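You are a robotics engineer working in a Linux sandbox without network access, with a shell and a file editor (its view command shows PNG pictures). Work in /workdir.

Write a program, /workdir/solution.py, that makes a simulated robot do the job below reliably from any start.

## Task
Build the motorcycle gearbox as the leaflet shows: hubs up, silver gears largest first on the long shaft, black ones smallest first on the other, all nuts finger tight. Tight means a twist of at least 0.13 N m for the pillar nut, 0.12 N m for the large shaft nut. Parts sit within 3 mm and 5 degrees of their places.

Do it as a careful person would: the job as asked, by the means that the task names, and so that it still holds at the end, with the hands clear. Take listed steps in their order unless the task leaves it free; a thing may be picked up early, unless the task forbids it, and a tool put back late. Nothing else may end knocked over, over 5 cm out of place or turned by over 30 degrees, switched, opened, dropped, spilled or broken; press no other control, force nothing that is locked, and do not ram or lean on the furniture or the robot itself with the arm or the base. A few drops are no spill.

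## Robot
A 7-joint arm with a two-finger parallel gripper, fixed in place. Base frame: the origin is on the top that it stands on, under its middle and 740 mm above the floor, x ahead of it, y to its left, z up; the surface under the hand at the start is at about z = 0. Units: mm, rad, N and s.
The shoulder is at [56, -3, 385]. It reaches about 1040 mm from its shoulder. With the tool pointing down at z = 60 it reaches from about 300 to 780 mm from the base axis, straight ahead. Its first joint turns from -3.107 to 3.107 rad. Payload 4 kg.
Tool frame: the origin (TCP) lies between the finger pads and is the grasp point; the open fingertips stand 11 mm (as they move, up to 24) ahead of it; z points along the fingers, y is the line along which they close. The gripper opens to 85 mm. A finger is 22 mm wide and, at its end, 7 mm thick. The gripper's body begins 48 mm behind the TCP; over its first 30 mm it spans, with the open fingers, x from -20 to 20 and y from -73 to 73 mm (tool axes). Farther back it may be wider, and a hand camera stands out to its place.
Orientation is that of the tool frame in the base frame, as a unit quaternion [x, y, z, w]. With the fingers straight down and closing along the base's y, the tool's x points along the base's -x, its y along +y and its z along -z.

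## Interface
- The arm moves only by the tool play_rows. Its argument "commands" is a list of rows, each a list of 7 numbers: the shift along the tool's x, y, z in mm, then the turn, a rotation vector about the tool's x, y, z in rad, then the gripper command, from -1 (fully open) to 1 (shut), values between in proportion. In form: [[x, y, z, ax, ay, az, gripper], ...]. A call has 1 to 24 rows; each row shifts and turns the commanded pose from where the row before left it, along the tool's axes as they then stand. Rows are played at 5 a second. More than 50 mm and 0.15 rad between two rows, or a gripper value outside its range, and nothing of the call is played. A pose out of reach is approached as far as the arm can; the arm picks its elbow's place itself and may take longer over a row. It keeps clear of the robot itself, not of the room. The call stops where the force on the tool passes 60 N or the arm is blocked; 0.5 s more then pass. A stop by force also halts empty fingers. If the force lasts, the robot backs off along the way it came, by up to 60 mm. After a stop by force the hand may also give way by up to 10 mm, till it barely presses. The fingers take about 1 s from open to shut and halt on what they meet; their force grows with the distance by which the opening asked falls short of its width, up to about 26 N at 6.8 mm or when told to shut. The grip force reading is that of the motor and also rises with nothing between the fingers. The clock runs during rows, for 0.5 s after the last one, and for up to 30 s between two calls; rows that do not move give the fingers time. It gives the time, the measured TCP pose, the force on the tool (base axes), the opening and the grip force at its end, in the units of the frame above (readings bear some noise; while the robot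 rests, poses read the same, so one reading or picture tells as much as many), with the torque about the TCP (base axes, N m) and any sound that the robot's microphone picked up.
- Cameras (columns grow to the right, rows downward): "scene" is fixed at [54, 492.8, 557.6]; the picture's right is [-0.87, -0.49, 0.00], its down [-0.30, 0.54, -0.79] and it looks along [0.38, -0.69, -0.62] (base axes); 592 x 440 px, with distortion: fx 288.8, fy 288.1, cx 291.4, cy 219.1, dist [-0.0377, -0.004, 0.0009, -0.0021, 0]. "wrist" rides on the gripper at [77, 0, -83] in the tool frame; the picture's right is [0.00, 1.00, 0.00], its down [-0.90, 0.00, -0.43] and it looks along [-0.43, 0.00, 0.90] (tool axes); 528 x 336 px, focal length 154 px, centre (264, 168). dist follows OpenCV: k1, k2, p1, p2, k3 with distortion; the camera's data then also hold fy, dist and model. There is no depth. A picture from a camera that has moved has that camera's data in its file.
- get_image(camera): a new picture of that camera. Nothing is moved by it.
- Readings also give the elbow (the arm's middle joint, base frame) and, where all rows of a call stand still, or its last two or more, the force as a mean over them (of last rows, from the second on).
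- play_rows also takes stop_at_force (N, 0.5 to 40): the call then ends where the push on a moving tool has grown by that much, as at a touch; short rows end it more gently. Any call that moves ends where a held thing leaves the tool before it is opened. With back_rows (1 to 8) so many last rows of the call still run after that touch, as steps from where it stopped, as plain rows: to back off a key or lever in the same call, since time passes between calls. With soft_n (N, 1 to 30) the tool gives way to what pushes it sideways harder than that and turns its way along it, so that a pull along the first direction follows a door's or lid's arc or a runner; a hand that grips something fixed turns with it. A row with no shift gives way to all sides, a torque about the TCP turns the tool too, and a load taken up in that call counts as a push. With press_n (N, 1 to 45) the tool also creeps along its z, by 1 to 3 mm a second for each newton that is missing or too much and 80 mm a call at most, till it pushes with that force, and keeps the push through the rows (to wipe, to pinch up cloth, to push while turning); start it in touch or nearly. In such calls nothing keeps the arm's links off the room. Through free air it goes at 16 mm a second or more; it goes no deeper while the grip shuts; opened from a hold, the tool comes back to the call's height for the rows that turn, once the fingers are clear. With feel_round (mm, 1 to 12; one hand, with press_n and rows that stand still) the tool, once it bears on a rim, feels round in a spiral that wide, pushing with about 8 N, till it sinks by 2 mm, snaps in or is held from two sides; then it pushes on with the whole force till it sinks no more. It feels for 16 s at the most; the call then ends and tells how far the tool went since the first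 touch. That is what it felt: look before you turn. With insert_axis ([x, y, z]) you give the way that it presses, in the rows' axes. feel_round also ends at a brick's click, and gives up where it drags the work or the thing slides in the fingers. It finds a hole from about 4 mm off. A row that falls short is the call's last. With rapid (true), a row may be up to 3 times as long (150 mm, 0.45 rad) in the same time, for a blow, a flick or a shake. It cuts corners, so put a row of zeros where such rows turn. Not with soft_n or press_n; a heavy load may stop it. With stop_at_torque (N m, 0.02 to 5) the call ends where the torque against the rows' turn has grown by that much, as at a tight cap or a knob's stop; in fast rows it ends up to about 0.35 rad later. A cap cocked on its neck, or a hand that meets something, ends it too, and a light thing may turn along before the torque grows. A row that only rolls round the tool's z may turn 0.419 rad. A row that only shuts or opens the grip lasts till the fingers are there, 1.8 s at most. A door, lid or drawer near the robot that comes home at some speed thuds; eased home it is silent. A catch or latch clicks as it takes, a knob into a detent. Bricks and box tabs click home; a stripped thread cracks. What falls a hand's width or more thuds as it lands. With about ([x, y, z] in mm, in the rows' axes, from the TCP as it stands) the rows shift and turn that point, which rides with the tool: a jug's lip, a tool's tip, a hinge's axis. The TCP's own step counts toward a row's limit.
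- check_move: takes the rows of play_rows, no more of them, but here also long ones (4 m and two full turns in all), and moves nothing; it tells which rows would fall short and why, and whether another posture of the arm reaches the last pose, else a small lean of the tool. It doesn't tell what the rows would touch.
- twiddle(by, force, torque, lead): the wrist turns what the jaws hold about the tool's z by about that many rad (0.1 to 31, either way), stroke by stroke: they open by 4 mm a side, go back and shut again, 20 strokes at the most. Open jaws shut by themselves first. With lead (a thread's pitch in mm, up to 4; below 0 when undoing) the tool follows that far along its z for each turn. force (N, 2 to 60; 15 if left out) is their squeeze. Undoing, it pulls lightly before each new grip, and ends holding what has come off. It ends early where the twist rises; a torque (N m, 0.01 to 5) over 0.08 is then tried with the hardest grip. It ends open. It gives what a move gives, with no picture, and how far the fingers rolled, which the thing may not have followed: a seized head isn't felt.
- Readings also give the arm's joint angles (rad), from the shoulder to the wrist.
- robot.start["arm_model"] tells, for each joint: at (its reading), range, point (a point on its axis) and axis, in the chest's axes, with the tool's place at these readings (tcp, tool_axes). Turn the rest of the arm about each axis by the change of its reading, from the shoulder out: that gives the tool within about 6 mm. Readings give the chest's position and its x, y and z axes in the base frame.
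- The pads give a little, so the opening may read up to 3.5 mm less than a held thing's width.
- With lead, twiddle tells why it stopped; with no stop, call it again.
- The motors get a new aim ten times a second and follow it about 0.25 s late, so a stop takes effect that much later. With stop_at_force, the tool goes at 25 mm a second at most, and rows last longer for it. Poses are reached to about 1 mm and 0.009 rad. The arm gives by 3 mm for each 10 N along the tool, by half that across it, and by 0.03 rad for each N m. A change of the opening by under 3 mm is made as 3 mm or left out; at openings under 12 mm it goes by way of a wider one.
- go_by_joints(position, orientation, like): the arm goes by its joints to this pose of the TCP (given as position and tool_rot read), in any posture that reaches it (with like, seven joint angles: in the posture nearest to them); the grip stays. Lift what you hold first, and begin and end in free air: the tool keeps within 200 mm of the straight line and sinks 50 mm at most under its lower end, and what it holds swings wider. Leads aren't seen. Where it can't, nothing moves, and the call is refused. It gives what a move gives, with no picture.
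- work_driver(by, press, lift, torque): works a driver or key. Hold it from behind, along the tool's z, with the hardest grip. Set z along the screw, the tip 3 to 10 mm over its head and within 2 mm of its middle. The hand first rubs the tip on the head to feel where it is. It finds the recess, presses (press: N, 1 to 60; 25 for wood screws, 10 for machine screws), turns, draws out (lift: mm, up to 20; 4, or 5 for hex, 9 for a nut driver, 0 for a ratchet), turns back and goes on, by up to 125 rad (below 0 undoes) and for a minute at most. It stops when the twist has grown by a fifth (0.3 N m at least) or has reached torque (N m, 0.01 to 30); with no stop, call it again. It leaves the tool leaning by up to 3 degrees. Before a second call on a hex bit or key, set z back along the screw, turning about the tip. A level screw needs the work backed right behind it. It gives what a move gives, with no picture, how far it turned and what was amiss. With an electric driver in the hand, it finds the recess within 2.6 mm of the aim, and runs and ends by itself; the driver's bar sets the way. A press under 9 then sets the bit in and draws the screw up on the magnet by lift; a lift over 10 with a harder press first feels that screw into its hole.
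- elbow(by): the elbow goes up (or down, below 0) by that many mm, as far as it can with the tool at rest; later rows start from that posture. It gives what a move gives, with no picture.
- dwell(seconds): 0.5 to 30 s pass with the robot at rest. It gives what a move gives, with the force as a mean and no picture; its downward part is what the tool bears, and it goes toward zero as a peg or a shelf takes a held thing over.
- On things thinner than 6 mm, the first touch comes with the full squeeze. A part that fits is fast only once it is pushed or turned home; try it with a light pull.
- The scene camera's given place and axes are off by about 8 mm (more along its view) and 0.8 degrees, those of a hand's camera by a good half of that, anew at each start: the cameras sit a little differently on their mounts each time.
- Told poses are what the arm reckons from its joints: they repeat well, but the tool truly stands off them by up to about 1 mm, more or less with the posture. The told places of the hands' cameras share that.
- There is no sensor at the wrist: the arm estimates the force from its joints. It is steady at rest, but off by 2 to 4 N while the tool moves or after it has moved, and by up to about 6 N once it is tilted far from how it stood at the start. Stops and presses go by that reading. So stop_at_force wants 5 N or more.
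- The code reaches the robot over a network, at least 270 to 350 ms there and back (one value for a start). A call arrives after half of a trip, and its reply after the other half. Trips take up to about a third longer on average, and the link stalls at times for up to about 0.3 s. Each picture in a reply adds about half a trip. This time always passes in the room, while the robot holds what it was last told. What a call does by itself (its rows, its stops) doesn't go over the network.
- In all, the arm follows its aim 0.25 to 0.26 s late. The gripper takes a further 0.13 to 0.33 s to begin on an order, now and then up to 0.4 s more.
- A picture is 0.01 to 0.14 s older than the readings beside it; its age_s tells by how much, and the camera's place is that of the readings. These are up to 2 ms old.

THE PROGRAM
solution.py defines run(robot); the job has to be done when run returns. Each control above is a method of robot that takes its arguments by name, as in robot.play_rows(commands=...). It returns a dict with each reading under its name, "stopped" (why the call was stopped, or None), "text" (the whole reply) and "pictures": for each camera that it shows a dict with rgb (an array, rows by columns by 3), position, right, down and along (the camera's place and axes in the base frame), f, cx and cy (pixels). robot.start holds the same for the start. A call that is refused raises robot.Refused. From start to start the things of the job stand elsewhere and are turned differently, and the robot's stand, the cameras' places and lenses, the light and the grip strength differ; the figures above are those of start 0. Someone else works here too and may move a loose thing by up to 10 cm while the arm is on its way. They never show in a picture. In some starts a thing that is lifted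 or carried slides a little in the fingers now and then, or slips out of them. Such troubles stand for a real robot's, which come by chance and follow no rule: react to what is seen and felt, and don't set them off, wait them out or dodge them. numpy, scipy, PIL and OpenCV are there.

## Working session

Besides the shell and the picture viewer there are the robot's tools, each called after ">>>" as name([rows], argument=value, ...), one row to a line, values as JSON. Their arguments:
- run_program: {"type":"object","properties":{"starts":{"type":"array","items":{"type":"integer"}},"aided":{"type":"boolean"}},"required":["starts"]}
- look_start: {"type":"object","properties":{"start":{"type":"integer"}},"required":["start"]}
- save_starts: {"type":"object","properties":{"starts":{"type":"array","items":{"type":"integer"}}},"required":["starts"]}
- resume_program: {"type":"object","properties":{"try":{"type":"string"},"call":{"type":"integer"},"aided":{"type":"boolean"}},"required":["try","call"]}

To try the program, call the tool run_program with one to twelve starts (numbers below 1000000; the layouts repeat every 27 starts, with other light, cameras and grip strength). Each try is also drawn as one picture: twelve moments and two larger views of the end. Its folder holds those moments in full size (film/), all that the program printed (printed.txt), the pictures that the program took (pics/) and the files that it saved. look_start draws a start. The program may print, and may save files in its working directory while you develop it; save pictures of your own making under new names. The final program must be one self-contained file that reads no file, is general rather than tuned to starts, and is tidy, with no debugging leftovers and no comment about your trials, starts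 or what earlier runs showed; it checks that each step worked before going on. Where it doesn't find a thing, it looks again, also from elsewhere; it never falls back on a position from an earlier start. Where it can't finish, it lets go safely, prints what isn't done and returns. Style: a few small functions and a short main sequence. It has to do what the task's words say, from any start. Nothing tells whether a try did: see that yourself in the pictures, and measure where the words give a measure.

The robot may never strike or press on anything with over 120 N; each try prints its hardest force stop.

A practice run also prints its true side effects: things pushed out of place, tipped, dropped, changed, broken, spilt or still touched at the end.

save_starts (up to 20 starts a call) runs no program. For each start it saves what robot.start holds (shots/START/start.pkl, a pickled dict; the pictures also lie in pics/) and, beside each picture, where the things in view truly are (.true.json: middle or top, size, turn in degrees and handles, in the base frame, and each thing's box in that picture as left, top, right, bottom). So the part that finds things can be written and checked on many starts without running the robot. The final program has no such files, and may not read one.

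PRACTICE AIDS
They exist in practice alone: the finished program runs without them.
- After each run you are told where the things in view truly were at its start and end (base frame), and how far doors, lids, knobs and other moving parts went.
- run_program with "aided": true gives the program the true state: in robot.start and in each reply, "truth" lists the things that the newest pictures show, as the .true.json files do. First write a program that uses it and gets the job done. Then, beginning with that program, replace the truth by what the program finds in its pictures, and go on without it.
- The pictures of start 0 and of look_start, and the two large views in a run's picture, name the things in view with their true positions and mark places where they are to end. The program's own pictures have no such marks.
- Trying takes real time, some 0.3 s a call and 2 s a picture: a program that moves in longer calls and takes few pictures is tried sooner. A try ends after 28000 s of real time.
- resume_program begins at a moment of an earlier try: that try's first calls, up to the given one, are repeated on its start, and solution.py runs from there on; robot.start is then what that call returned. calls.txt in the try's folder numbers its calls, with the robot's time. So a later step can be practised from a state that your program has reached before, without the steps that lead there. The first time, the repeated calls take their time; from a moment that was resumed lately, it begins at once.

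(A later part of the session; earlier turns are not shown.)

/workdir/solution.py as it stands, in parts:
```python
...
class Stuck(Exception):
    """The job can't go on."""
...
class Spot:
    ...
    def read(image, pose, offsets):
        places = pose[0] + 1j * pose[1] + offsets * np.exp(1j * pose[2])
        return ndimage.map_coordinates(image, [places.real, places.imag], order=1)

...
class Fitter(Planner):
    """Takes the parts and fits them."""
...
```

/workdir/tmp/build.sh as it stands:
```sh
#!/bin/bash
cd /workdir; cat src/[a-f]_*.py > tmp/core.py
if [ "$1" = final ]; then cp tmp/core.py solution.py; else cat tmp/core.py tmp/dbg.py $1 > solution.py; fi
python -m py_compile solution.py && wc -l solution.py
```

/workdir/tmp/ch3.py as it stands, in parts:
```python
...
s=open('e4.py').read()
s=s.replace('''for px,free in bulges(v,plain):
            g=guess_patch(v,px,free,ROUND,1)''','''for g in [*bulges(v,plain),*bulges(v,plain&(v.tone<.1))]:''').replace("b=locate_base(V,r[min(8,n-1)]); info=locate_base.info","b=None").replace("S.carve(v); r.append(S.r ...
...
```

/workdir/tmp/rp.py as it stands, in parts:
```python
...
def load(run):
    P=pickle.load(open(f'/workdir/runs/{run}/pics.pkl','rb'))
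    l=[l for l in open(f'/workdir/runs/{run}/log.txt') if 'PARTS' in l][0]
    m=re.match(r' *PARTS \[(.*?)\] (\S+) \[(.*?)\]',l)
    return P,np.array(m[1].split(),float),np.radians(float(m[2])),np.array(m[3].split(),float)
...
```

```bash
cd /workdir/tmp; cat crop.py mont.py | head -60; cat rp.py | head -40; grep -E "truly|large silver" ../runs/027_start258/*.txt | head; python - <<'E'
import pickle,numpy as np
for run,mid in (('035_start368',(389,-35)),):
    P=pickle.load(open(f'/workdir/runs/{run}/pics.pkl','rb'))
    for i,p in enumerate(P[:120]):
        d=np.linalg.norm(np.array(p['position'][:2])-mid)
        if d<160: print(i,np.round(p['position']),np.round(p['along'],2),round(d))
E
```

```text
# crop.py RUN x y [first last]: the nearest views of a place
from rp import *
def near(run,xy,n=4,lo=0,hi=None):
    P,mid,yaw,m=load(run); t=np.r_[xy,5.]; out=[]
    for i,p in list(enumerate(P))[lo:hi]:
        A=np.array([p['right'],p['down'],p['along']]); c=A@(t-p['position'])
        if c[2]<50: continue
        u,v=c[:2]/c[2]*p['f']+[p['cx'],p['cy']]
        if 30<u<498 and 20<v<310 and not (v>170 and abs(u-264)<v-115): out.append((np.linalg.norm(c),i,u,v))
    res=[]
    for o in sorted(out):
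        if all(np.linalg.norm(np.array(P[o[1]]['position'])-P[r[1]]['position'])>25 for r in res): res.append(o)
    ims=[]
    for d,i,u,v in res[:n]:
        im=cv2.getRectSubPix(P[i]['rgb'],(80,60),(u,v)); im=cv2.resize(im,None,fx=4,fy=4,interpolation=cv2.INTER_CUBIC)
        cv2.putText(im,f'{run[-3:]} #{i} d{d:.0f}',(5,18),0,.55,(255,255,0),1); ims.append(im)
    while len(ims)<n: ims.append(np.zeros((240,320,3),'u1'))
    return np.hstack(ims)
if __name__=='__main__':
    rows=[]
    for a in sys.argv[1:]:
        r,x,y,*w=a.split(','); rows.append(near(r,[float(x),float(y)],4,*map(int,w)))
    Image.fromarray(np.vstack(rows)).save('/workdir/tmp/m.png')
import sys,pickle,numpy as np,cv2
from PIL import Image
run=sys.argv[1]; idx=[int(a) for a in sys.argv[2].split(',')]; sc=float(sys.argv[3]) if len(sys.argv)>3 else 1.5
P=pickle.load(open(f'/workdir/runs/{run}/pics.pkl','rb'))
ims=[]
for i in idx:
    im=cv2.resize(P[i]['rgb'],None,fx=sc,fy=sc,interpolation=cv2.INTER_CUBIC).copy()
    cv2.putText(im,str(i),(5,20),0,.7,(255,255,0),2); ims.append(im)
c=2 if len(ims)>1 else 1
while len(ims)%c: ims.append(ims[0]*0)
Image.fromarray(np.vstack([np.hstack(ims[i:i+c]) for i in range(0,len(ims),c)])).save('/workdir/tmp/m.png')
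import sys,pickle,re; sys.path.insert(0,'/workdir/tmp')
from core import *
import core
from PIL import Image
np.set_printoptions(precision=2,suppress=True,linewidth=200)
class R0:
    start=dict(position=[400,0,300],tool_rot=[0,1,0,0]); Refused=KeyError
def load(run):
    P=pickle.load(open(f'/workdir/runs/{run}/pics.pkl','rb'))
    l=[l for l in open(f'/workdir/runs/{run}/log.txt') if 'PARTS' in l][0]
    m=re.match(r' *PARTS \[(.*?)\] (\S+) \[(.*?)\]',l)
    return P,np.array(m[1].split(),float),np.radians(float(m[2])),np.array(m[3].split(),float)
def replay(run,n,done=0):
    P,mid,yaw,mount=load(run)
    F=Fitter(R0()); F.mount,F.middle,F.yaw=mount,mid,yaw
    F.fixed=np.vstack([STAND, np.c_[F.middle + BASE[:, :3] @ turn('Z', F.yaw).T, BASE[:, 3]]])
    for p in P[:n]: F.take_in(p)
    for s in STEPS[:done]:
        F.fixed=np.vstack([F.fixed, s.kind.balls(F.post(s, s.seat), F.yaw)]); F.wanted.pop(0)
    return F,P
../runs/027_start258/log.txt: PARTS [282.6 -69.4   0. ] 224.93583695547335 [ 3.1  1.8  3.2 -0.7 -2.4  0.7] <largest silver gear [ 110.7 -475.1    0. ] y-52 s26 n6> <smallest black gear [735.7   7.9   0. ] y-69 s37 n8> <large silver gear [ -21.4 -242.3    0. ] y90 s24 n5> <small black gear [300.5 148.2   0. ] y39 s75 n10> <small silver gear [ 126.9 -179.3    0. ] y-27 s59 n7> <large black gear [718.1 260.3   0. ] y89 s25 n5> <smallest silver gear [ 260.3 -253.5    0. ] y44 s100 n11> <largest black gear [576.  178.5   0. ] y-73 s62 n8> <pillar sleeve [608.6 232.1   0. ] y0 s28 n4> <pillar sleeve [430.9 237.1   0. ] y0 s28 n4> <bearing bridge [ 385.2 -142.9    0. ] y42 s83 n14> <shaft bearing [  67.4 -281.1    0. ] y-4 s30 n8> <shaft bearing [ 107.9 -342.     0. ] y45 s49 n9> <pillar nut [ 269.5 -178.9    0. ] y-36 s4 n5> <pillar nut [390.8 193.2   0. ] y47 s60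 n10> <front sprocket [ 186.2 -386.9    0. ] y62 s56 n9> <large shaft nut [  23.4 -394.2    0. ] y37 s39 n9>
../runs/027_start258/log.txt: fit large silver gear@21 [call 90 t=250 pic 28]
../runs/027_start258/log.txt:  find -> <large silver gear [ -20.5 -242.7    0. ] y-57 s69 n7>
../runs/027_start258/log.txt:  take <large silver gear [ -20.5 -242.7    0. ] y-57 s69 n7> large silver gear (gap 45.1 h258 l-15 z0.0) [call 93 t=259 pic 29]
../runs/027_start258/log.txt:  put_on large silver gear@21 [10.1 -0.  35.4] (gap 3.9 h375 l-15 z59.0) [call 100 t=277 pic 30]
../runs/027_start258/log.txt: fit large silver gear@21 [call 102 t=281 pic 30]
../runs/027_start258/log.txt:  find -> <large silver gear [ -25.7 -266.8    0. ] y36 s59 n2>
../runs/027_start258/log.txt:  take <large silver gear [ -25.7 -266.8    0. ] y36 s59 n2> large silver gear (gap 45.1 h246 l-15 z0.0) [call 106 t=293 pic 32]
../runs/027_start258/log.txt:  put_on large silver gear@21 [10.1 -0.  35.4] (gap 3.9 h375 l-15 z59.0) [call 113 t=310 pic 33]
../runs/027_start258/log.txt: fit large silver gear@21 [call 116 t=318 pic 33]
0 [384.  13. 444.] [ 0.43  0.   -0.9 ] 48
1 [459.   9. 420.] [-0.43 -0.01 -0.9 ] 83
12 [364. -99. 330.] [ 0.15  0.41 -0.9 ] 69
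13 [364.   1. 282.] [ 0.01  0.43 -0.9 ] 44
14 [434.   1. 301.] [-0.43  0.   -0.9 ] 58
15 [305.   0. 331.] [-0.58  0.   -0.82] 91
16 [364.   0. 281.] [ 0.01 -0.43 -0.9 ] 43
17 [364. 100. 331.] [ 0.15 -0.41 -0.9 ] 138
26 [331. -68. 170.] [-0.65  0.35 -0.68] 67
33 [245. -66. 210.] [ 0.43  0.08 -0.9 ] 147
34 [360. -92. 185.] [-0.63  0.15 -0.76] 64
35 [245. -66. 210.] [ 0.43  0.08 -0.9 ] 147
36 [258. -15. 210.] [ 0.36 -0.24 -0.9 ] 133
38 [326. -25. 170.] [-0.73  0.08 -0.68] 64
41 [412. -55. 321.] [-0.42  0.07 -0.9 ] 30
60 [326.  50. 320.] [-0.57 -0.1  -0.82] 106
62 [539. -87. 321.] [-0.42  0.07 -0.9 ] 159
78 [326.  51. 320.] [-0.57 -0.11 -0.81] 107
80 [539. -87. 321.] [-0.42  0.08 -0.9 ] 159
103 [468. -79. 320.] [-0.42  0.08 -0.9 ] 91
```

```bash
cd /workdir/tmp; export OMP_NUM_THREADS=1; python crop.py 035_start368,440,-65,0,20 035_start368,440,-65,41,200 027_start258,250,-105,33,200; grep -E "smallest silver|large silver" ../runs/027_start258/calls.txt | head -3
```

```text
(no output)
```

View /workdir/tmp/m.png

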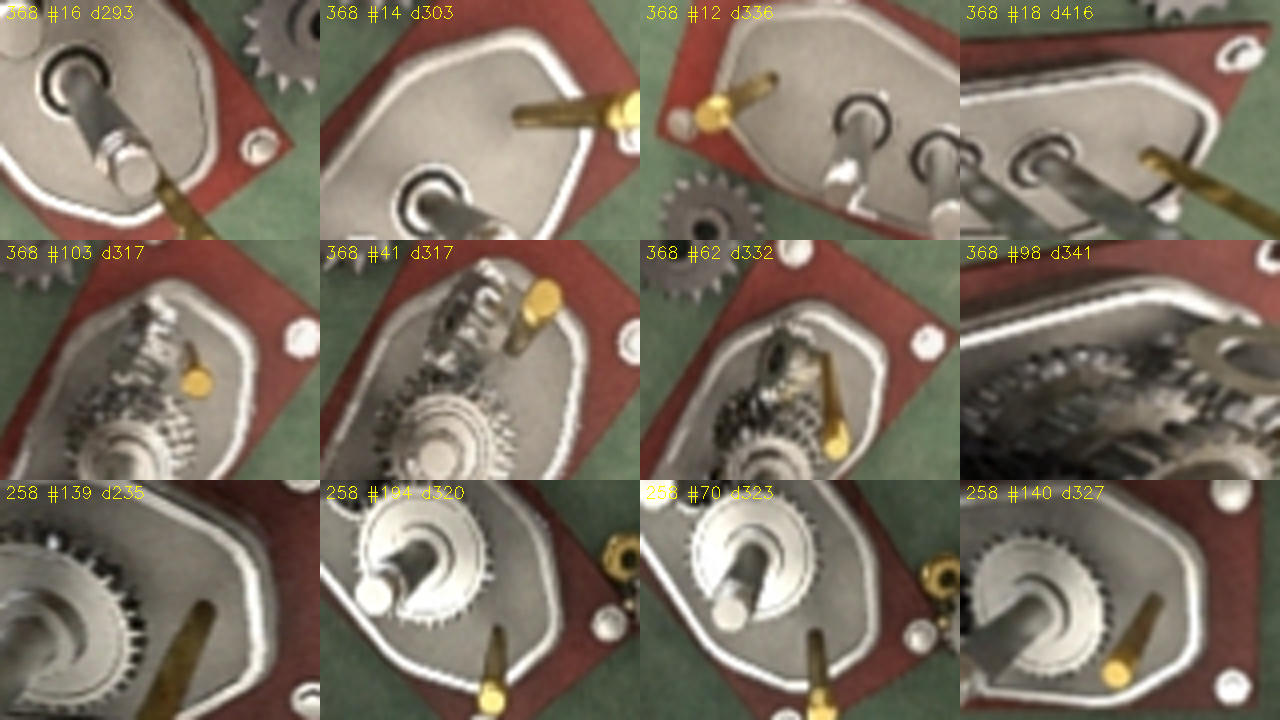

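```bash
cd /workdir; for r in 035_start365 035_start366 035_start367 035_start374; do n=$(grep -n "fingers missed" runs/$r/log.txt | head -1 | cut -d: -f1); echo $r; sed -n "$((n-7)),$((n+14))p" runs/$r/log.txt | grep -E "find ->|TROUBLE|stop_at|1r" | cut -c1-150; done
```

```text
035_start365
   . 87 1r  p=[624.1 406.6 172.2] F=[-1.1 -0.2  1.6] Mz=-0.05 w=37.4 q3=0.0 
   . 91 1r {'stop_at_force': 7} p=[650.8 480.6  37.3] F=[-0.8  0.8  1.4] Mz=-0.08 w=37.4 q3=0.0 
   . 92 1r  p=[650.3 480.1  37.1] F=[-0.1  0.2  0.2] Mz=-0.05 w=0.0 q3=0.0 
   TROUBLE the fingers missed the large silver gear
  . 93 1r  p=[650.3 480.1  37. ] F=[-0.3  0.4  0.3] Mz=-0.06 w=28.7 q3=0.0 
  find -> <large silver gear [646.  407.4   0. ] y-47 s22 n2>
035_start366
   . 92 1r  p=[  53.5 -269.2  131.4] F=[-0.8  0.2 -0.2] Mz=0.03 w=37.7 q3=0.0 
   . 96 1r {'stop_at_force': 7} p=[ -19.5 -245.2   36.6] F=[ 0.2 -0.1  0.8] Mz=-0.01 w=37.7 q3=0.0 
   . 97 1r  p=[ -19.6 -245.1   36.5] F=[0.4 0.1 0.6] Mz=-0.04 w=0.0 q3=0.0 
   TROUBLE the fingers missed the large silver gear
  . 98 1r  p=[ -19.6 -245.1   36.5] F=[0.5 0.1 0.6] Mz=-0.05 w=28.9 q3=0.0 
  find -> <large silver gear [  14.  -183.4    0. ] y-68 s62 n2>
   . 104 1r  p=[ -77.9 -233.6  131.8] F=[0.1 0.2 1.6] Mz=-0.03 w=38.1 q3=-0.0 
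035_start367
   . 50 1r  p=[ 315.5 -119.4  136. ] F=[ 0.9 -1.2 -2.8] Mz=0.06 w=38.0 q3=0.0 
   . 55 1r {'stop_at_force': 7} p=[ 244.2 -132.7   33.8] F=[ 2.4  0.8 -1.3] Mz=-0.08 w=38.0 q3=0.2 
   . 56 1r  p=[ 244.1 -132.9   33.8] F=[ 2.2  0.4 -0.8] Mz=-0.04 w=0.0 q3=0.2 
   TROUBLE the fingers missed the largest silver gear
  . 57 1r  p=[ 244.2 -132.9   33.7] F=[ 2.2  0.4 -0.8] Mz=-0.05 w=28.8 q3=0.2 
  find -> <largest silver gear [288.2 -66.3   0. ] y25 s46 n2>
   . 65 1r  p=[275.9 -63.5 150.5] F=[ 2.1 -0.3 -1.8] Mz=-0.01 w=38.0 q3=-0.0 
035_start374
   . 102 1r  p=[625.   91.  217.7] F=[ 0.9 -0.6  0.3] Mz=-0.05 w=38.8 q3=0.0 
   . 107 1r {'stop_at_force': 7} p=[702.  102.4  37.1] F=[ 0.9 -1.4  0.9] Mz=0.04 w=38.8 q3=-0.0 
   . 108 1r  p=[701.9 102.8  37.3] F=[ 0.6 -0.9  1. ] Mz=-0.01 w=0.0 q3=-0.0 
   TROUBLE the fingers missed the small silver gear
  . 109 1r  p=[702.5 101.9  37. ] F=[-0.4 -0.4  0.7] Mz=0.02 w=28.8 q3=-0.0 
  find -> <small silver gear [654.1  87.5   0. ] y-10 s27 n2>
   . 115 1r  p=[646.7  86.7 277.8] F=[-1.7  0.3  0.9] Mz=-0.07 w=38.0 q3=0.0 
```

```bash
cd /workdir; python - <<'E'
p='src/a_arm.py'; s=open(p).read()
doc='''"""Builds the motorcycle gearbox in the leaflet's order.

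The hand camera maps the bench, the loose parts and the base. Each part is then looked at from close by, gripped,
felt on to its post and checked for its seat; the nuts are turned until they bear the torque asked for.
Units are mm, rad, N and N m, in the robot's base frame unless said otherwise.
"""
'''
if not s.startswith('"""'): open(p,'w').write(doc+s)
E
tmp/build.sh final; grep -nE "open\(|pickle|truth|print\(|import " solution.py; head -12 solution.py; tail -14 solution.py
```

```text
1233 solution.py
7:from collections import namedtuple
8:from contextlib import suppress
9:from itertools import product
11:import cv2
12:import numpy as np
13:from scipy import ndimage
14:from scipy.optimize import least_squares, linear_sum_assignment
15:from scipy.sparse.csgraph import dijkstra
16:from scipy.spatial.distance import cdist
17:from scipy.spatial.transform import Rotation
1229:        print('The gearbox is built.')
1231:        print(f'Stopped: {reason}. Not done:', ', '.join(kind.name for kind in fitter.wanted))
"""Builds the motorcycle gearbox in the leaflet's order.

The hand camera maps the bench, the loose parts and the base. Each part is then looked at from close by, gripped,
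felt on to its post and checked for its seat; the nuts are turned until they bear the torque asked for.
Units are mm, rad, N and N m, in the robot's base frame unless said otherwise.
"""
from collections import namedtuple
from contextlib import suppress
from itertools import product

import cv2
import numpy as np
        raise Stuck(reason)


def run(robot):
    fitter = Fitter(robot)
    try:
        fitter.persist(fitter.prepare)
        for step in STEPS:
            fitter.persist(fitter.fit, step)
        print('The gearbox is built.')
    except (Stuck, robot.Refused) as reason:
        print(f'Stopped: {reason}. Not done:', ', '.join(kind.name for kind in fitter.wanted))
    with suppress(Stuck, robot.Refused):
        fitter.persist(fitter.rise, 280)
```

>>> run_program(starts=[399,400,401,402,403,404,405,406,407])

```text
start 399: the program ran to its end; ended at 386 s after 131 calls; force stops 0; side effects: none; picture: runs/036_start399/film.png
truly, at the start (base frame, mm): largest silver gear middle [470.0, 163.0, 9.0], turned 151.0 degrees; smallest black gear middle [-37.0, 285.0, 9.0], turned 134.0 degrees; large silver gear middle [228.0, 25.0, 9.0], turned 169.0 degrees; small black gear middle [111.0, 619.0, 9.0], turned -58.0 degrees; small silver gear middle [298.0, -62.0, 9.0], turned 78.0 degrees; large black gear middle [-138.0, 382.0, 9.0], turned -57.0 degrees; smallest silver gear middle [429.0, -51.0, 9.0], turned -149.0 degrees; largest black gear middle [235.0, 329.0, 9.0], turned -118.0 degrees; pillar sleeve middle [63.0, 425.0, 38.0], turned 104.0 degrees; red shaft bearing middle [327.0, 50.0, 5.0], turned -43.0 degrees; pillar sleeve middle [61.0, 391.0, 10.0], turned 63.0 degrees; red shaft bearing middle [285.0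, 126.0, 5.0], turned 59.0 degrees; bearing bridge middle [126.0, 443.0, 6.0], turned -50.0 degrees; front sprocket middle [568.0, 73.0, 8.0], turned 31.0 degrees; pillar nut middle [146.0, 332.0, 6.0], turned 63.0 degrees; pillar nut middle [288.0, 255.0, 6.0], turned 52.0 degrees
truly, at the end (base frame, mm): largest silver gear middle [157.0, 197.0, 32.0], turned -165.0 degrees; smallest black gear middle [126.0, 227.0, 32.0], turned 63.0 degrees; large silver gear middle [156.0, 197.0, 50.0], turned 161.0 degrees; small black gear middle [122.0, 229.0, 120.0], turned 122.0 degrees; small silver gear middle [156.0, 197.0, 68.0], turned 89.0 degrees; large black gear middle [-138.0, 382.0, 9.0], turned -57.0 degrees; smallest silver gear middle [429.0, -51.0, 9.0], turned -149.0 degrees; largest black gear middle [235.0, 329.0, 9.0], turned -118.0 degrees; pillar sleeve middle [63.0, 425.0, 38.0], turned 104.0 degrees; red shaft bearing middle [327.0, 50.0, 5.0], turned -43.0 degrees; pillar sleeve middle [61.0, 391.0, 10.0], turned 63.0 degrees; red shaft bearing middle [285.0, 126.0, 5.0], turned 59.0 degrees; bearing bridge middle [126.0, 443.0, 6.0], turned -50.0 degrees; front sprocket middle [568.0, 73.0, 8.0], turned 31.0 degrees; pillar nut middle [146.0, 332.0, 6.0], turned 63.0 degrees; pillar nut middle [288.0, 255.0, 6.0], turned 52.0 degrees
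Stopped: the robot's own stand leaves no room for the large black gear on its shaft. Not done: large black gear, smallest silver gear, largest black gear, pillar sleeve, pillar sleeve, bearing bridge, shaft bearing, shaft bearing, pillar nut, pillar nut, front sprocket, large shaft nut

start 400: the program ran to its end; ended at 4440 s after 1801 calls; force stops 0; side effects: none; picture: runs/036_start400/film.png
truly, at the start (base frame, mm): largest silver gear middle [278.0, -458.0, 9.0], turned 41.0 degrees; smallest black gear middle [629.0, 47.0, 9.0], turned -114.0 degrees; large silver gear middle [27.0, -208.0, 9.0], turned 132.0 degrees; small black gear middle [327.0, 241.0, 9.0], turned -88.0 degrees; small silver gear middle [83.0, -421.0, 9.0], turned 130.0 degrees; large black gear middle [714.0, 81.0, 9.0], turned 64.0 degrees; smallest silver gear middle [226.0, -258.0, 9.0], turned -44.0 degrees; largest black gear middle [508.0, 109.0, 9.0], turned 124.0 degrees; pillar sleeve middle [552.0, 1.0, 50.0], turned -3.0 degrees; red shaft bearing middle [345.0, -173.0, 5.0], turned -4.0 degrees; pillar sleeve middle [397.0, -23.0, 44.0], turned -56.0 degrees; red shaft bearing middle [303.0, -286.0, 5.0], turned -131.0 degrees; bearing bridge middle [524.0, -36.0, 6.0], turned 42.0 degrees; front sprocket middle [174.0, -173.0, 8.0], turned 66.0 degrees; pillar nut middle [337.0, 117.0, 6.0], turned -87.0 degrees; pillar nut middle [119.0, -262.0, 6.0], turned -71.0 degrees
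truly, at the end (base frame, mm): largest silver gear middle [303.0, -50.0, 32.0], turned -1.0 degrees; large silver gear middle [303.0, -50.0, 50.0], turned -105.0 degrees; small silver gear middle [303.0, -50.0, 68.0], turned 166.0 degrees; largest black gear middle [333.0, -20.0, 86.0], turned 127.0 degrees; pillar sleeve middle [268.0, -85.0, 58.0], turned -18.0 degrees; red shaft bearing middle [303.0, -50.0, 104.0], turned 4.0 degrees; pillar sleeve middle [367.0, 14.0, 58.0], turned -26.0 degrees; red shaft bearing middle [332.0, -18.0, 116.0], turned -87.0 degrees; bearing bridge middle [318.0, -35.0, 102.0], turned 45.0 degrees; front sprocket middle [174.0, -173.0, 8.0], turned 66.0 degrees; pillar nut middle [119.0, -262.0, 6.0], turned -71.0 degrees; large shaft nut middle [238.0, -323.0, 6.0], turned -158.0 degrees; leaflet middle [596.0, -213.0, 133.0], turned -139.0 degrees
Stopped: the shaft bearing is out of reach. Not done: shaft bearing, pillar nut, pillar nut, front sprocket, large shaft nut

start 401: the program ran to its end; ended at 1484 s after 574 calls; force stops 0; side effects: none; picture: runs/036_start401/film.png
truly, at the start (base frame, mm): largest silver gear middle [294.0, -123.0, 9.0], turned 169.0 degrees; smallest black gear middle [689.0, 383.0, 9.0], turned 38.0 degrees; large silver gear middle [452.0, -37.0, 9.0], turned 151.0 degrees; small black gear middle [422.0, 273.0, 9.0], turned 20.0 degrees; small silver gear middle [701.0, 102.0, 9.0], turned 168.0 degrees; large black gear middle [645.0, 165.0, 9.0], turned -49.0 degrees; smallest silver gear middle [387.0, -202.0, 9.0], turned -143.0 degrees; largest black gear middle [642.0, 331.0, 9.0], turned -98.0 degrees; pillar sleeve middle [742.0, 260.0, 10.0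], turned -128.0 degrees; red shaft bearing middle [582.0, 66.0, 5.0], turned -119.0 degrees; pillar sleeve middle [754.0, 423.0, 38.0], turned 44.0 degrees; red shaft bearing middle [290.0, 70.0, 5.0], turned 94.0 degrees; bearing bridge middle [789.0, 208.0, 6.0], turned 49.0 degrees; front sprocket middle [552.0, -55.0, 8.0], turned -130.0 degrees; pillar nut middle [701.0, 451.0, 6.0], turned 108.0 degrees; pillar nut middle [512.0, 10.0, 6.0], turned 110.0 degrees
truly, at the end (base frame, mm): largest silver gear middle [515.0, 162.0, 32.0], turned 91.0 degrees; large silver gear middle [515.0, 162.0, 50.0], turned 171.0 degrees; small silver gear middle [515.0, 162.0, 68.0], turned 116.0 degrees; largest black gear middle [545.0, 192.0, 86.0], turned -113.0 degrees; pillar sleeve middle [580.0, 226.0, 58.0], turned -12.0 degrees; pillar sleeve middle [480.0, 128.0, 58.0], turned 27.0 degrees; red shaft bearing middle [545.0, 192.0, 104.0], turned 89.0 degrees; bearing bridge middle [530.0, 177.0, 102.0], turned 45.0 degrees; front sprocket middle [515.0, 162.0, 117.0], turned -156.0 degrees; pillar nut middle [580.0, 227.0, 113.0], turned 89.0 degrees; pillar nut middle [481.0, 127.0, 113.0], turned 100.0 degrees; large shaft nut middle [515.0, 162.0, 131.0], turned 16.0 degrees; leaflet middle [724.0, -113.0, 133.0], turned -131.0 degrees
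The gearbox is built.

start 402: the program ran to its end; ended at 1920 s after 819 calls; force stops 0; side effects: none; picture: runs/036_start402/film.png
truly, at the start (base frame, mm): largest silver gear middle [419.0, -189.0, 9.0], turned -129.0 degrees; smallest black gear middle [202.0, 259.0, 9.0], turned 150.0 degrees; large silver gear middle [211.0, -92.0, 9.0], turned -124.0 degrees; small black gear middle [264.0, 499.0, 9.0], turned 11.0 degrees; small silver gear middle [322.0, -208.0, 9.0], turned 80.0 degrees; large black gear middle [270.0, 433.0, 9.0], turned 177.0 degrees; smallest silver gear middle [201.0, -362.0, 9.0], turned 156.0 degrees; largest black gear middle [510.0, 425.0, 9.0], turned 31.0 degrees; pillar sleeve middle [159.0, 411.0, 38.0], turned -99.0 degrees; red shaft bearing middle [384.0, -42.0, 5.0], turned -40.0 degrees; pillar sleeve middle [144.0, 277.0, 38.0], turned 71.0 degrees; red shaft bearing middle [76.0, -258.0, 5.0], turned -51.0 degrees; bearing bridge middle [365.0, 278.0, 6.0], turned -85.0 degrees; front sprocket middle [303.0, -84.0, 8.0], turned -3.0 degrees; pillar nut middle [258.0, 264.0, 6.0], turned 61.0 degrees; pillar nut middle [362.0, -293.0, 6.0], turned -74.0 degrees
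truly, at the end (base frame, mm): largest silver gear middle [250.0, 79.0, 32.0], turned -12.0 degrees; large silver gear middle [250.0, 79.0, 50.0], turned -21.0 degrees; small silver gear middle [250.0, 79.0, 68.0], turned 173.0 degrees; largest black gear middle [250.0, 121.0, 86.0], turned -98.0 degrees; pillar sleeve middle [250.0, 170.0, 58.0], turned 56.0 degrees; red shaft bearing middle [250.0, 121.0, 104.0], turned 47.0 degrees; bearing bridge middle [250.0, 100.0, 102.0], turned -90.0 degrees; front sprocket middle [250.0, 79.0, 117.0], turned 93.0 degrees; pillar nut middle [250.0, 30.0, 113.0], turned 157.0 degrees; pillar nut middle [250.0, 170.0, 113.0], turned -15.0 degrees; large shaft nut middle [250.0, 79.0, 131.0], turned 17.0 degrees; leaflet middle [568.0, 135.0, 133.0], turned -82.0 degrees
The gearbox is built.

start 403: the program ran to its end; ended at 379 s after 143 calls; force stops 0; side effects: none; picture: runs/036_start403/film.png
truly, at the start (base frame, mm): largest silver gear middle [577.0, 47.0, 9.0], turned 98.0 degrees; smallest black gear middle [-158.0, 551.0, 9.0], turned 59.0 degrees; large silver gear middle [207.0, 42.0, 9.0], turned 168.0 degrees; small black gear middle [-4.0, 491.0, 9.0], turned 5.0 degrees; small silver gear middle [350.0, 179.0, 9.0], turned 149.0 degrees; large black gear middle [223.0, 315.0, 9.0], turned -21.0 degrees; smallest silver gear middle [318.0, -38.0, 9.0], turned 116.0 degrees; largest black gear middle [-108.0, 426.0, 9.0], turned -114.0 degrees; red shaft bearing middle [309.0, 270.0, 5.0], turned -22.0 degrees; pillar sleeve middle [64.0, 576.0, 38.0], turned 96.0 degrees; red shaft bearing middle [513.0, -19.0, 5.0], turned 159.0 degrees; bearing bridge middle [99.0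, 386.0, 6.0], turned -153.0 degrees; front sprocket middle [525.0, 224.0, 8.0], turned -142.0 degrees; pillar nut middle [439.0, 91.0, 6.0], turned -168.0 degrees; large shaft nut middle [426.0, 162.0, 6.0], turned -150.0 degrees; leaflet middle [321.0, 464.0, 133.0], turned -43.0 degrees
truly, at the end (base frame, mm): largest silver gear middle [156.0, 197.0, 32.0], turned -7.0 degrees; large silver gear middle [156.0, 197.0, 50.0], turned 145.0 degrees; small black gear middle [127.0, 227.0, 50.0], turned -96.0 degrees; small silver gear middle [156.0, 197.0, 68.0], turned 122.0 degrees; large black gear middle [223.0, 315.0, 9.0], turned -21.0 degrees; smallest silver gear middle [318.0, -38.0, 9.0], turned 116.0 degrees; largest black gear middle [-108.0, 426.0, 9.0], turned -114.0 degrees; pillar sleeve middle [-161.0, 363.0, 38.0], turned 118.0 degrees; red shaft bearing middle [309.0, 270.0, 5.0], turned -22.0 degrees; pillar sleeve middle [64.0, 576.0, 38.0], turned 96.0 degrees; red shaft bearing middle [513.0, -19.0, 5.0], turned 159.0 degrees; bearing bridge middle [99.0, 386.0, 6.0], turned -153.0 degrees; front sprocket middle [525.0, 224.0, 8.0], turned -142.0 degrees; pillar nut middle [-121.0, 604.0, 6.0], turned 91.0 degrees; pillar nut middle [439.0, 91.0, 6.0], turned -168.0 degrees; large shaft nut middle [426.0, 162.0, 6.0], turned -150.0 degrees
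Stopped: the robot's own stand leaves no room for the large black gear on its shaft. Not done: large black gear, smallest silver gear, largest black gear, pillar sleeve, pillar sleeve, bearing bridge, shaft bearing, shaft bearing, pillar nut, pillar nut, front sprocket, large shaft nut

start 404: the program ran to its end; ended at 2324 s after 966 calls; force stops 0; side effects: none; picture: runs/036_start404/film.png
truly, at the start (base frame, mm): largest silver gear middle [660.0, 185.0, 9.0], turned -8.0 degrees; smallest black gear middle [163.0, 326.0, 9.0], turned 117.0 degrees; large silver gear middle [666.0, -85.0, 9.0], turned 165.0 degrees; small black gear middle [263.0, -142.0, 9.0], turned -165.0 degrees; small silver gear middle [728.0, 30.0, 9.0], turned -40.0 degrees; large black gear middle [487.0, 147.0, 9.0], turned -158.0 degrees; smallest silver gear middle [493.0, 235.0, 9.0], turned -88.0 degrees; largest black gear middle [554.0, -85.0, 9.0], turned 9.0 degrees; pillar sleeve middle [341.0, 6.0, 38.0], turned -179.0 degrees; red shaft bearing middle [761.0, -96.0, 5.0], turned -127.0 degrees; pillar sleeve middle [238.0, 51.0, 38.0], turned 85.0 degrees; red shaft bearing middle [752.0, 247.0, 5.0], turned -53.0 degrees; bearing bridge middle [339.0, 187.0, 6.0], turned -8.0 degrees; front sprocket middle [861.0, 283.0, 8.0], turned -80.0 degrees; pillar nut middle [108.0, 228.0, 6.0], turned -65.0 degrees; pillar nut middle [821.0, 30.0, 6.0], turned 149.0 degrees
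truly, at the end (base frame, mm): largest silver gear middle [521.0, 50.0, 32.0], turned 83.0 degrees; smallest black gear middle [479.0, 50.0, 32.0], turned 105.0 degrees; large silver gear middle [521.0, 50.0, 50.0], turned 164.0 degrees; small black gear middle [479.0, 50.0, 50.0], turned -32.0 degrees; small silver gear middle [521.0, 50.0, 68.0], turned -42.0 degrees; large black gear middle [479.0, 50.0, 68.0], turned -177.0 degrees; smallest silver gear middle [521.0, 50.0, 86.0], turned -91.0 degrees; largest black gear middle [479.0, 50.0, 86.0], turned 14.0 degrees; pillar sleeve middle [570.0, 50.0, 58.0], turned -171.0 degrees; pillar sleeve middle [430.0, 50.0, 58.0], turned 116.0 degrees; red shaft bearing middle [479.0, 51.0, 104.0], turned -68.0 degrees; bearing bridge middle [500.0, 51.0, 102.0], turned 0.0 degrees; front sprocket middle [521.0, 50.0, 117.0], turned -105.0 degrees; pillar nut middle [570.0, 50.0, 113.0], turned -113.0 degrees; pillar nut middle [430.0, 50.0, 113.0], turned 140.0 degrees; large shaft nut middle [521.0, 50.0, 131.0], turned -32.0 degrees
The gearbox is built.

start 405: the program ran to its end; ended at 1453 s after 614 calls; force stops 0; side effects: none; picture: runs/036_start405/film.png
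truly, at the start (base frame, mm): largest silver gear middle [700.0, -286.0, 9.0], turned 57.0 degrees; smallest black gear middle [549.0, -51.0, 9.0], turned 83.0 degrees; large silver gear middle [598.0, -228.0, 9.0], turned 105.0 degrees; small black gear middle [330.0, 30.0, 9.0], turned -36.0 degrees; small silver gear middle [763.0, -445.0, 9.0], turned 126.0 degrees; large black gear middle [419.0, 256.0, 9.0], turned -178.0 degrees; smallest silver gear middle [774.0, -338.0, 9.0], turned -135.0 degrees; largest black gear middle [265.0, -187.0, 9.0], turned -143.0 degrees; pillar sleeve middle [448.0, 147.0, 38.0], turned -106.0 degrees; red shaft bearing middle [602.0, 2.0, 5.0], turned -146.0 degrees; pillar sleeve middle [498.0, 130.0, 38.0], turned -178.0 degrees; red shaft bearing middle [605.0, -126.0, 5.0], turned 41.0 degrees; bearing bridge middle [487.0, 73.0, 6.0], turned 178.0 degrees; front sprocket middle [844.0, -225.0, 8.0], turned 110.0 degrees; pillar nut middle [217.0, 320.0, 6.0], turned 98.0 degrees; pillar nut middle [628.0, -443.0, 6.0], turned 143.0 degrees
truly, at the end (base frame, mm): largest silver gear middle [474.0, -121.0, 32.0], turned 60.0 degrees; large silver gear middle [475.0, -121.0, 50.0], turned 100.0 degrees; small black gear middle [445.0, -91.0, 50.0], turned -88.0 degrees; large black gear middle [445.0, -91.0, 68.0], turned -43.0 degrees; red shaft bearing middle [445.0, -91.0, 104.0], turned -66.0 degrees; pillar sleeve middle [410.0, -56.0, 58.0], turned 76.0 degrees; bearing bridge middle [460.0, -106.0, 102.0], turned 135.0 degrees; front sprocket middle [474.0, -121.0, 117.0], turned 112.0 degrees; pillar nut middle [410.0, -57.0, 113.0], turned 82.0 degrees; pillar nut middle [509.0, -156.0, 113.0], turned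 147.0 degrees; large shaft nut middle [474.0, -121.0, 131.0], turned 114.0 degrees; leaflet middle [699.0, 135.0, 133.0], turned -46.0 degrees
The gearbox is built.

start 406: the program ran to its end; ended at 1819 s after 866 calls; force stops 0; side effects: none; picture: runs/036_start406/film.png
truly, at the start (base frame, mm): largest silver gear middle [324.0, -270.0, 9.0], turned -103.0 degrees; smallest black gear middle [360.0, -159.0, 9.0], turned 22.0 degrees; large silver gear middle [163.0, -307.0, 9.0], turned 89.0 degrees; small black gear middle [755.0, 52.0, 9.0], turned -89.0 degrees; small silver gear middle [-7.0, -164.0, 9.0], turned -69.0 degrees; large black gear middle [469.0, 40.0, 9.0], turned 115.0 degrees; smallest silver gear middle [87.0, -376.0, 9.0], turned -122.0 degrees; largest black gear middle [191.0, 126.0, 9.0], turned 127.0 degrees; pillar sleeve middle [584.0, 194.0, 38.0], turned 64.0 degrees; red shaft bearing middle [434.0, -52.0, 5.0], turned -91.0 degrees; pillar sleeve middle [514.0, 200.0, 38.0], turned 147.0 degrees; red shaft bearing middle [106.0, -237.0, 5.0], turned -74.0 degrees; bearing bridge middle [608.0, 258.0, 6.0], turned -69.0 degrees; front sprocket middle [313.0, -498.0, 8.0], turned 40.0 degrees; pillar nut middle [248.0, -233.0, 6.0], turned 104.0 degrees; large shaft nut middle [213.0, -363.0, 6.0], turned 139.0 degrees
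truly, at the end (base frame, mm): largest silver gear middle [303.0, -50.0, 32.0], turned -31.0 degrees; large silver gear middle [303.0, -50.0, 50.0], turned 160.0 degrees; small silver gear middle [303.0, -50.0, 68.0], turned 51.0 degrees; pillar sleeve middle [268.0, -85.0, 58.0], turned 131.0 degrees; red shaft bearing middle [333.0, -21.0, 104.0], turned 0.0 degrees; bearing bridge middle [318.0, -36.0, 102.0], turned -135.0 degrees; front sprocket middle [303.0, -50.0, 117.0], turned -119.0 degrees; pillar nut middle [368.0, 14.0, 113.0], turned -177.0 degrees; pillar nut middle [269.0, -85.0, 113.0], turned 159.0 degrees; large shaft nut middle [303.0, -50.0, 131.0], turned -166.0 degrees; leaflet middle [560.0, -281.0, 133.0], turned -133.0 degrees
The gearbox is built.

start 407: the program ran to its end; ended at 1891 s after 804 calls; force stops 0; side effects: none; picture: runs/036_start407/film.png
truly, at the start (base frame, mm): largest silver gear middle [482.0, 41.0, 9.0], turned 36.0 degrees; smallest black gear middle [322.0, 496.0, 9.0], turned -139.0 degrees; large silver gear middle [369.0, 277.0, 9.0], turned -11.0 degrees; small black gear middle [134.0, 514.0, 9.0], turned 0.0 degrees; small silver gear middle [270.0, -47.0, 9.0], turned 173.0 degrees; large black gear middle [264.0, 554.0, 9.0], turned -86.0 degrees; smallest silver gear middle [379.0, -39.0, 9.0], turned -66.0 degrees; largest black gear middle [50.0, 428.0, 9.0], turned -125.0 degrees; pillar sleeve middle [260.0, 634.0, 38.0], turned -92.0 degrees; red shaft bearing middle [394.0, 378.0, 5.0], turned 147.0 degrees; pillar sleeve middle [116.0, 572.0, 38.0], turned 175.0 degrees; red shaft bearing middle [208.0, 86.0, 5.0], turned -16.0 degrees; bearing bridge middle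 [489.0, 655.0, 6.0], turned -79.0 degrees; front sprocket middle [392.0, 147.0, 8.0], turned -150.0 degrees; pillar nut middle [390.0, 484.0, 6.0], turned 114.0 degrees; pillar nut middle [436.0, 294.0, 6.0], turned -67.0 degrees
truly, at the end (base frame, mm): largest silver gear middle [250.0, 279.0, 32.0], turned -105.0 degrees; large silver gear middle [250.0, 279.0, 50.0], turned 12.0 degrees; small silver gear middle [250.0, 279.0, 68.0], turned -130.0 degrees; pillar sleeve middle [250.0, 370.0, 58.0], turned 144.0 degrees; red shaft bearing middle [250.0, 321.0, 104.0], turned -5.0 degrees; bearing bridge middle [250.0, 300.0, 102.0], turned -90.0 degrees; front sprocket middle [250.0, 279.0, 117.0], turned -99.0 degrees; pillar nut middle [250.0, 370.0, 113.0], turned 10.0 degrees; pillar nut middle [250.0, 230.0, 113.0], turned 152.0 degrees; large shaft nut middle [250.0, 279.0, 131.0], turned -33.0 degrees; leaflet middle [574.0, 334.0, 133.0], turned -90.0 degrees
The gearbox is built.
```

```bash
cd /workdir; ls runs/036_start400 runs/036_start399; ls runs/036_start400/pics | wc -l; head -5 runs/036_start400/calls.txt | cut -c1-300; wc -l runs/036_start400/calls.txt; grep -n -E "left the|thud" runs/036_start400/calls.txt | cut -c1-250 | head; grep -n -E "left the|thud" runs/036_start399/calls.txt | cut -c1-250 | head
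```

```text
runs/036_start399:
calls.txt
film
film.png
pics
printed.txt
solution.py

runs/036_start400:
calls.txt
film
film.png
pics
printed.txt
solution.py
1374
1 1.5 s play_rows
2 2.5 s play_rows
3 3.5 s play_rows
4 3.9 s get_image
5 12.8 s go_by_joints
1798 runs/036_start400/calls.txt
```

View /workdir/runs/036_start400/film.png

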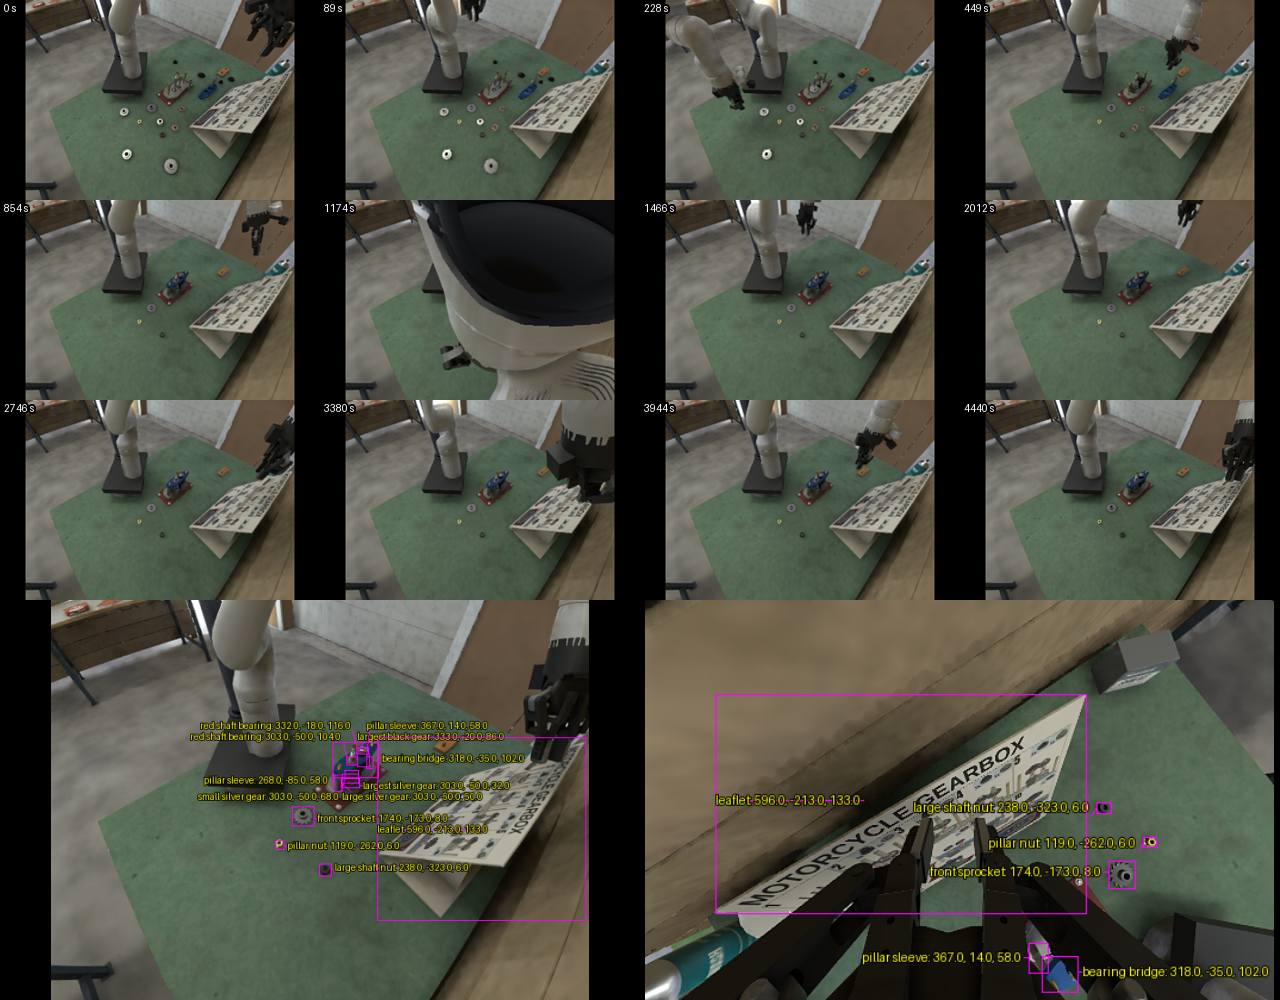

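```bash
cd /workdir; awk '$2>600 && $2<900' runs/036_start400/calls.txt | awk '{printf "%s:%s:%s ", $1,$2,substr($4,1,2)}'; echo; ls runs/036_start400/pics | sed -n '1,8p'; python - <<'E'
import json,glob,numpy as np
fs=sorted(f for f in glob.glob('/workdir/runs/036_start400/pics/*wrist.json'))
for f in fs[38:62]:
    d=json.load(open(f)); print(f[-16:], {k:(np.round(v,2).tolist() if k in('position','along') else v) for k,v in d.items() if k in('position','along','time_s','clock')})
E
echo; awk '$2>215' runs/036_start399/calls.txt | awk '{printf "%s:%s:%s ", $1,$2,substr($4,1,2)}'
```

```text
277:601.2:go 278:601.5:ge 279:604.9:go 280:605.2:ge 281:608.4:go 282:608.7:ge 283:615.6:go 284:618.6:go 285:621.5:go 286:623.9:go 287:624.2:ge 288:627.8:go 289:628.2:ge 290:631.2:go 291:631.5:ge 292:636.3:go 293:639.1:go 294:641.9:go 295:643.7:go 296:644.0:ge 297:646.5:go 298:648.6:go 299:649.0:ge 300:652.0:go 301:652.3:ge 302:654.4:go 303:657.5:go 304:660.4:go 305:660.7:ge 306:665.8:go 307:670.1:go 308:670.5:ge 309:673.4:go 310:673.7:ge 311:676.9:go 312:677.2:ge 313:681.4:go 314:681.7:ge 315:682.4:ge 316:685.6:go 317:685.9:ge 318:690.2:go 319:690.5:ge 320:694.2:go 321:694.5:ge 322:699.2:go 323:699.5:ge 324:703.9:go 325:704.2:ge 326:706.8:go 327:707.1:ge 328:710.3:go 329:710.6:ge 330:714.1:go 331:714.5:ge 332:718.6:go 333:718.9:ge 334:721.3:go 335:721.7:ge 336:725.3:go 337:725.6:ge 338:728.4:go 339:728.7:ge 340:732.5:go 341:736.7:go 342:740.8:go 343:741.1:ge 344:745.0:go 345:746.5:go 346:746.8:ge 347:751.4:go 348:753.4:go 349:753.7:ge 350:756.1:go 351:759.6:go 352:759.9:ge 353:762.8:go 354:765.1:go 355:765.4:ge 356:769.3:go 357:772.6:go 358:773.0:ge 359:773.6:ge 360:776.9:go 361:777.2:ge 362:781.1:go 363:781.5:ge 364:785.2:go 365:785.5:ge 366:789.6:go 367:789.9:ge 368:793.5:go 369:793.8:ge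 370:796.8:go 371:797.1:ge 372:800.5:go 373:803.5:go 374:803.8:ge 375:806.5:go 376:806.8:ge 377:810.1:go 378:810.4:ge 379:813.0:go 380:813.4:ge 381:817.2:go 382:817.5:ge 383:820.6:go 384:823.5:go 385:823.8:ge 386:827.4:go 387:830.6:go 388:830.9:ge 389:835.2:go 390:835.5:ge 391:839.0:go 392:839.3:ge 393:843.8:go 394:846.8:go 395:849.2:go 396:849.5:ge 397:853.6:go 398:856.1:go 399:856.4:ge 400:861.6:go 401:863.0:go 402:863.3:ge 403:866.2:go 404:871.4:go 405:871.7:ge 406:875.4:go 407:877.0:go 408:877.3:ge 409:878.0:ge 410:885.7:go 411:887.5:go 412:887.9:ge 413:892.6:go 414:892.9:ge 415:896.5:go 
000_scene.json
000_scene.png
000_wrist.json
000_wrist.png
004_wrist.json
004_wrist.png
007_wrist.json
007_wrist.png
/1030_wrist.json {'position': [380.4, 63.6, 320.8], 'along': [-0.42, -0.08, -0.9]}
/1032_wrist.json {'position': [269.2, -183.9, 320.2], 'along': [-0.44, 0.39, -0.81]}
/1034_wrist.json {'position': [2.3, -266.6, 319.6], 'along': [0.13, 0.57, -0.81]}
/1036_wrist.json {'position': [109.3, -448.0, 320.1], 'along': [-0.05, 0.43, -0.9]}
/1038_wrist.json {'position': [364.9, -367.3, 320.7], 'along': [-0.28, 0.33, -0.9]}
/1040_wrist.json {'position': [540.7, -183.9, 320.5], 'along': [-0.4, 0.16, -0.9]}
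/1042_wrist.json {'position': [460.2, 328.5, 320.9], 'along': [-0.33, -0.28, -0.9]}
/1044_wrist.json {'position': [227.8, 224.0, 320.7], 'along': [-0.4, -0.17, -0.9]}
/1047_wrist.json {'position': [652.8, 367.8, 320.7], 'along': [-0.36, -0.23, -0.9]}
/1049_wrist.json {'position': [500.7, 520.2, 320.4], 'along': [-0.28, -0.33, -0.9]}
/1051_wrist.json {'position': [749.0, -88.2, 320.7], 'along': [-0.35, 0.26, -0.9]}
/1054_wrist.json {'position': [260.3, -576.3, 320.1], 'along': [-0.14, 0.41, -0.9]}
/1056_wrist.json {'position': [-115.3, -343.7, 320.7], 'along': [0.2, 0.38, -0.9]}
/1060_wrist.json {'position': [755.8, -54.0, 366.7], 'along': [0.06, -0.05, -1.0]}
/1063_wrist.json {'position': [816.0, -100.1, 459.5], 'along': [-0.17, -0.08, -0.98]}
/1066_wrist.json {'position': [884.4, 152.5, 367.4], 'along': [0.07, -0.03, -1.0]}
/1072_wrist.json {'position': [132.8, -613.8, 309.0], 'along': [0.03, -0.07, -1.0]}
/1077_wrist.json {'position': [571.0, -246.9, 444.8], 'along': [0.02, -0.08, -1.0]}
/1078_wrist.json {'position': [570.8, -247.0, 444.5], 'along': [0.02, -0.08, -1.0]}
/1081_wrist.json {'position': [499.3, -302.6, 411.0], 'along': [0.06, -0.05, -1.0]}
/1083_wrist.json {'position': [476.3, -287.5, 320.6], 'along': [-0.35, 0.25, -0.9]}
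/1085_wrist.json {'position': [324.3, -87.9, 321.0], 'along': [-0.28, 0.32, -0.9]}
/1087_wrist.json {'position': [300.6, 168.5, 320.3], 'along': [-0.35, -0.25, -0.9]}
/1089_wrist.json {'position': [500.5, 304.1, 320.7], 'along': [-0.35, -0.25, -0.9]}

74:220.5:go 75:220.9:ge 76:222.6:pl 77:225.0:pl 78:226.7:pl 79:227.9:pl 80:230.0:go 81:232.7:go 82:235.7:pl 83:248.5:pl 84:249.5:pl 85:251.4:pl 86:252.8:pl 87:256.7:go 88:258.6:go 89:258.9:ge 90:265.0:pl 91:266.9:go 92:271.8:go 93:276.8:go 94:277.1:ge 95:278.8:pl 96:281.3:pl 97:282.9:pl 98:284.3:pl 99:289.4:go 100:294.1:go 101:296.4:go 102:300.3:pl 103:317.8:pl 104:319.1:pl 105:326.0:pl 106:327.3:pl 107:334.4:pl 108:335.7:pl 109:343.6:pl 110:344.9:pl 111:346.3:pl 112:347.6:pl 113:353.9:go 114:355.8:go 115:356.1:ge 116:358.6:pl 117:365.2:go 118:365.5:ge 119:367.2:pl 120:369.6:pl 121:371.2:pl 122:372.5:pl 123:376.4:go 124:381.9:pl 125:383.3:pl 126:384.7:pl 127:386.0:pl 
```

```bash
cd /workdir; awk '$2>520 && $2<602' runs/036_start400/calls.txt | awk '{printf "%s:%s:%s ", $1,$2,substr($4,1,2)}'; echo; cat > tmp/x_short.py <<'E'

_persist = Fitter.persist
def _p(self, action, *a):
    if self.now['clock'] > 720 and action.__name__ == 'fit': raise Stuck('time')
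    def act(*b):
        if self.now['clock'] > 720 and action.__name__ == 'fit': raise Stuck('time')
        return action(*b)
    return _persist(self, act, *a)
Fitter.persist = _p
E
cp solution.py tmp/final_036.py; tmp/build.sh tmp/x_short.py
```

```text
233:520.1:go 234:524.1:pl 235:525.5:pl 236:526.7:pl 237:529.4:go 238:531.2:go 239:531.5:ge 240:534.9:pl 241:537.6:go 242:538.0:ge 243:539.6:pl 244:542.0:pl 245:543.7:pl 246:544.9:pl 247:546.7:go 248:548.5:go 249:551.6:pl 250:553.0:pl 251:554.0:pl 252:555.5:pl 253:557.4:pl 254:558.6:pl 255:561.5:go 256:561.8:ge 257:564.9:pl 258:566.8:go 259:567.1:ge 260:568.7:pl 261:571.1:pl 262:573.2:pl 263:574.6:pl 264:578.0:go 265:579.6:pl 266:580.7:pl 267:584.0:go 268:584.3:ge 269:587.9:go 270:588.2:ge 271:591.3:go 272:591.6:ge 273:594.5:go 274:594.8:ge 275:597.7:go 276:598.1:ge 277:601.2:go 278:601.5:ge 
1311 solution.py
```

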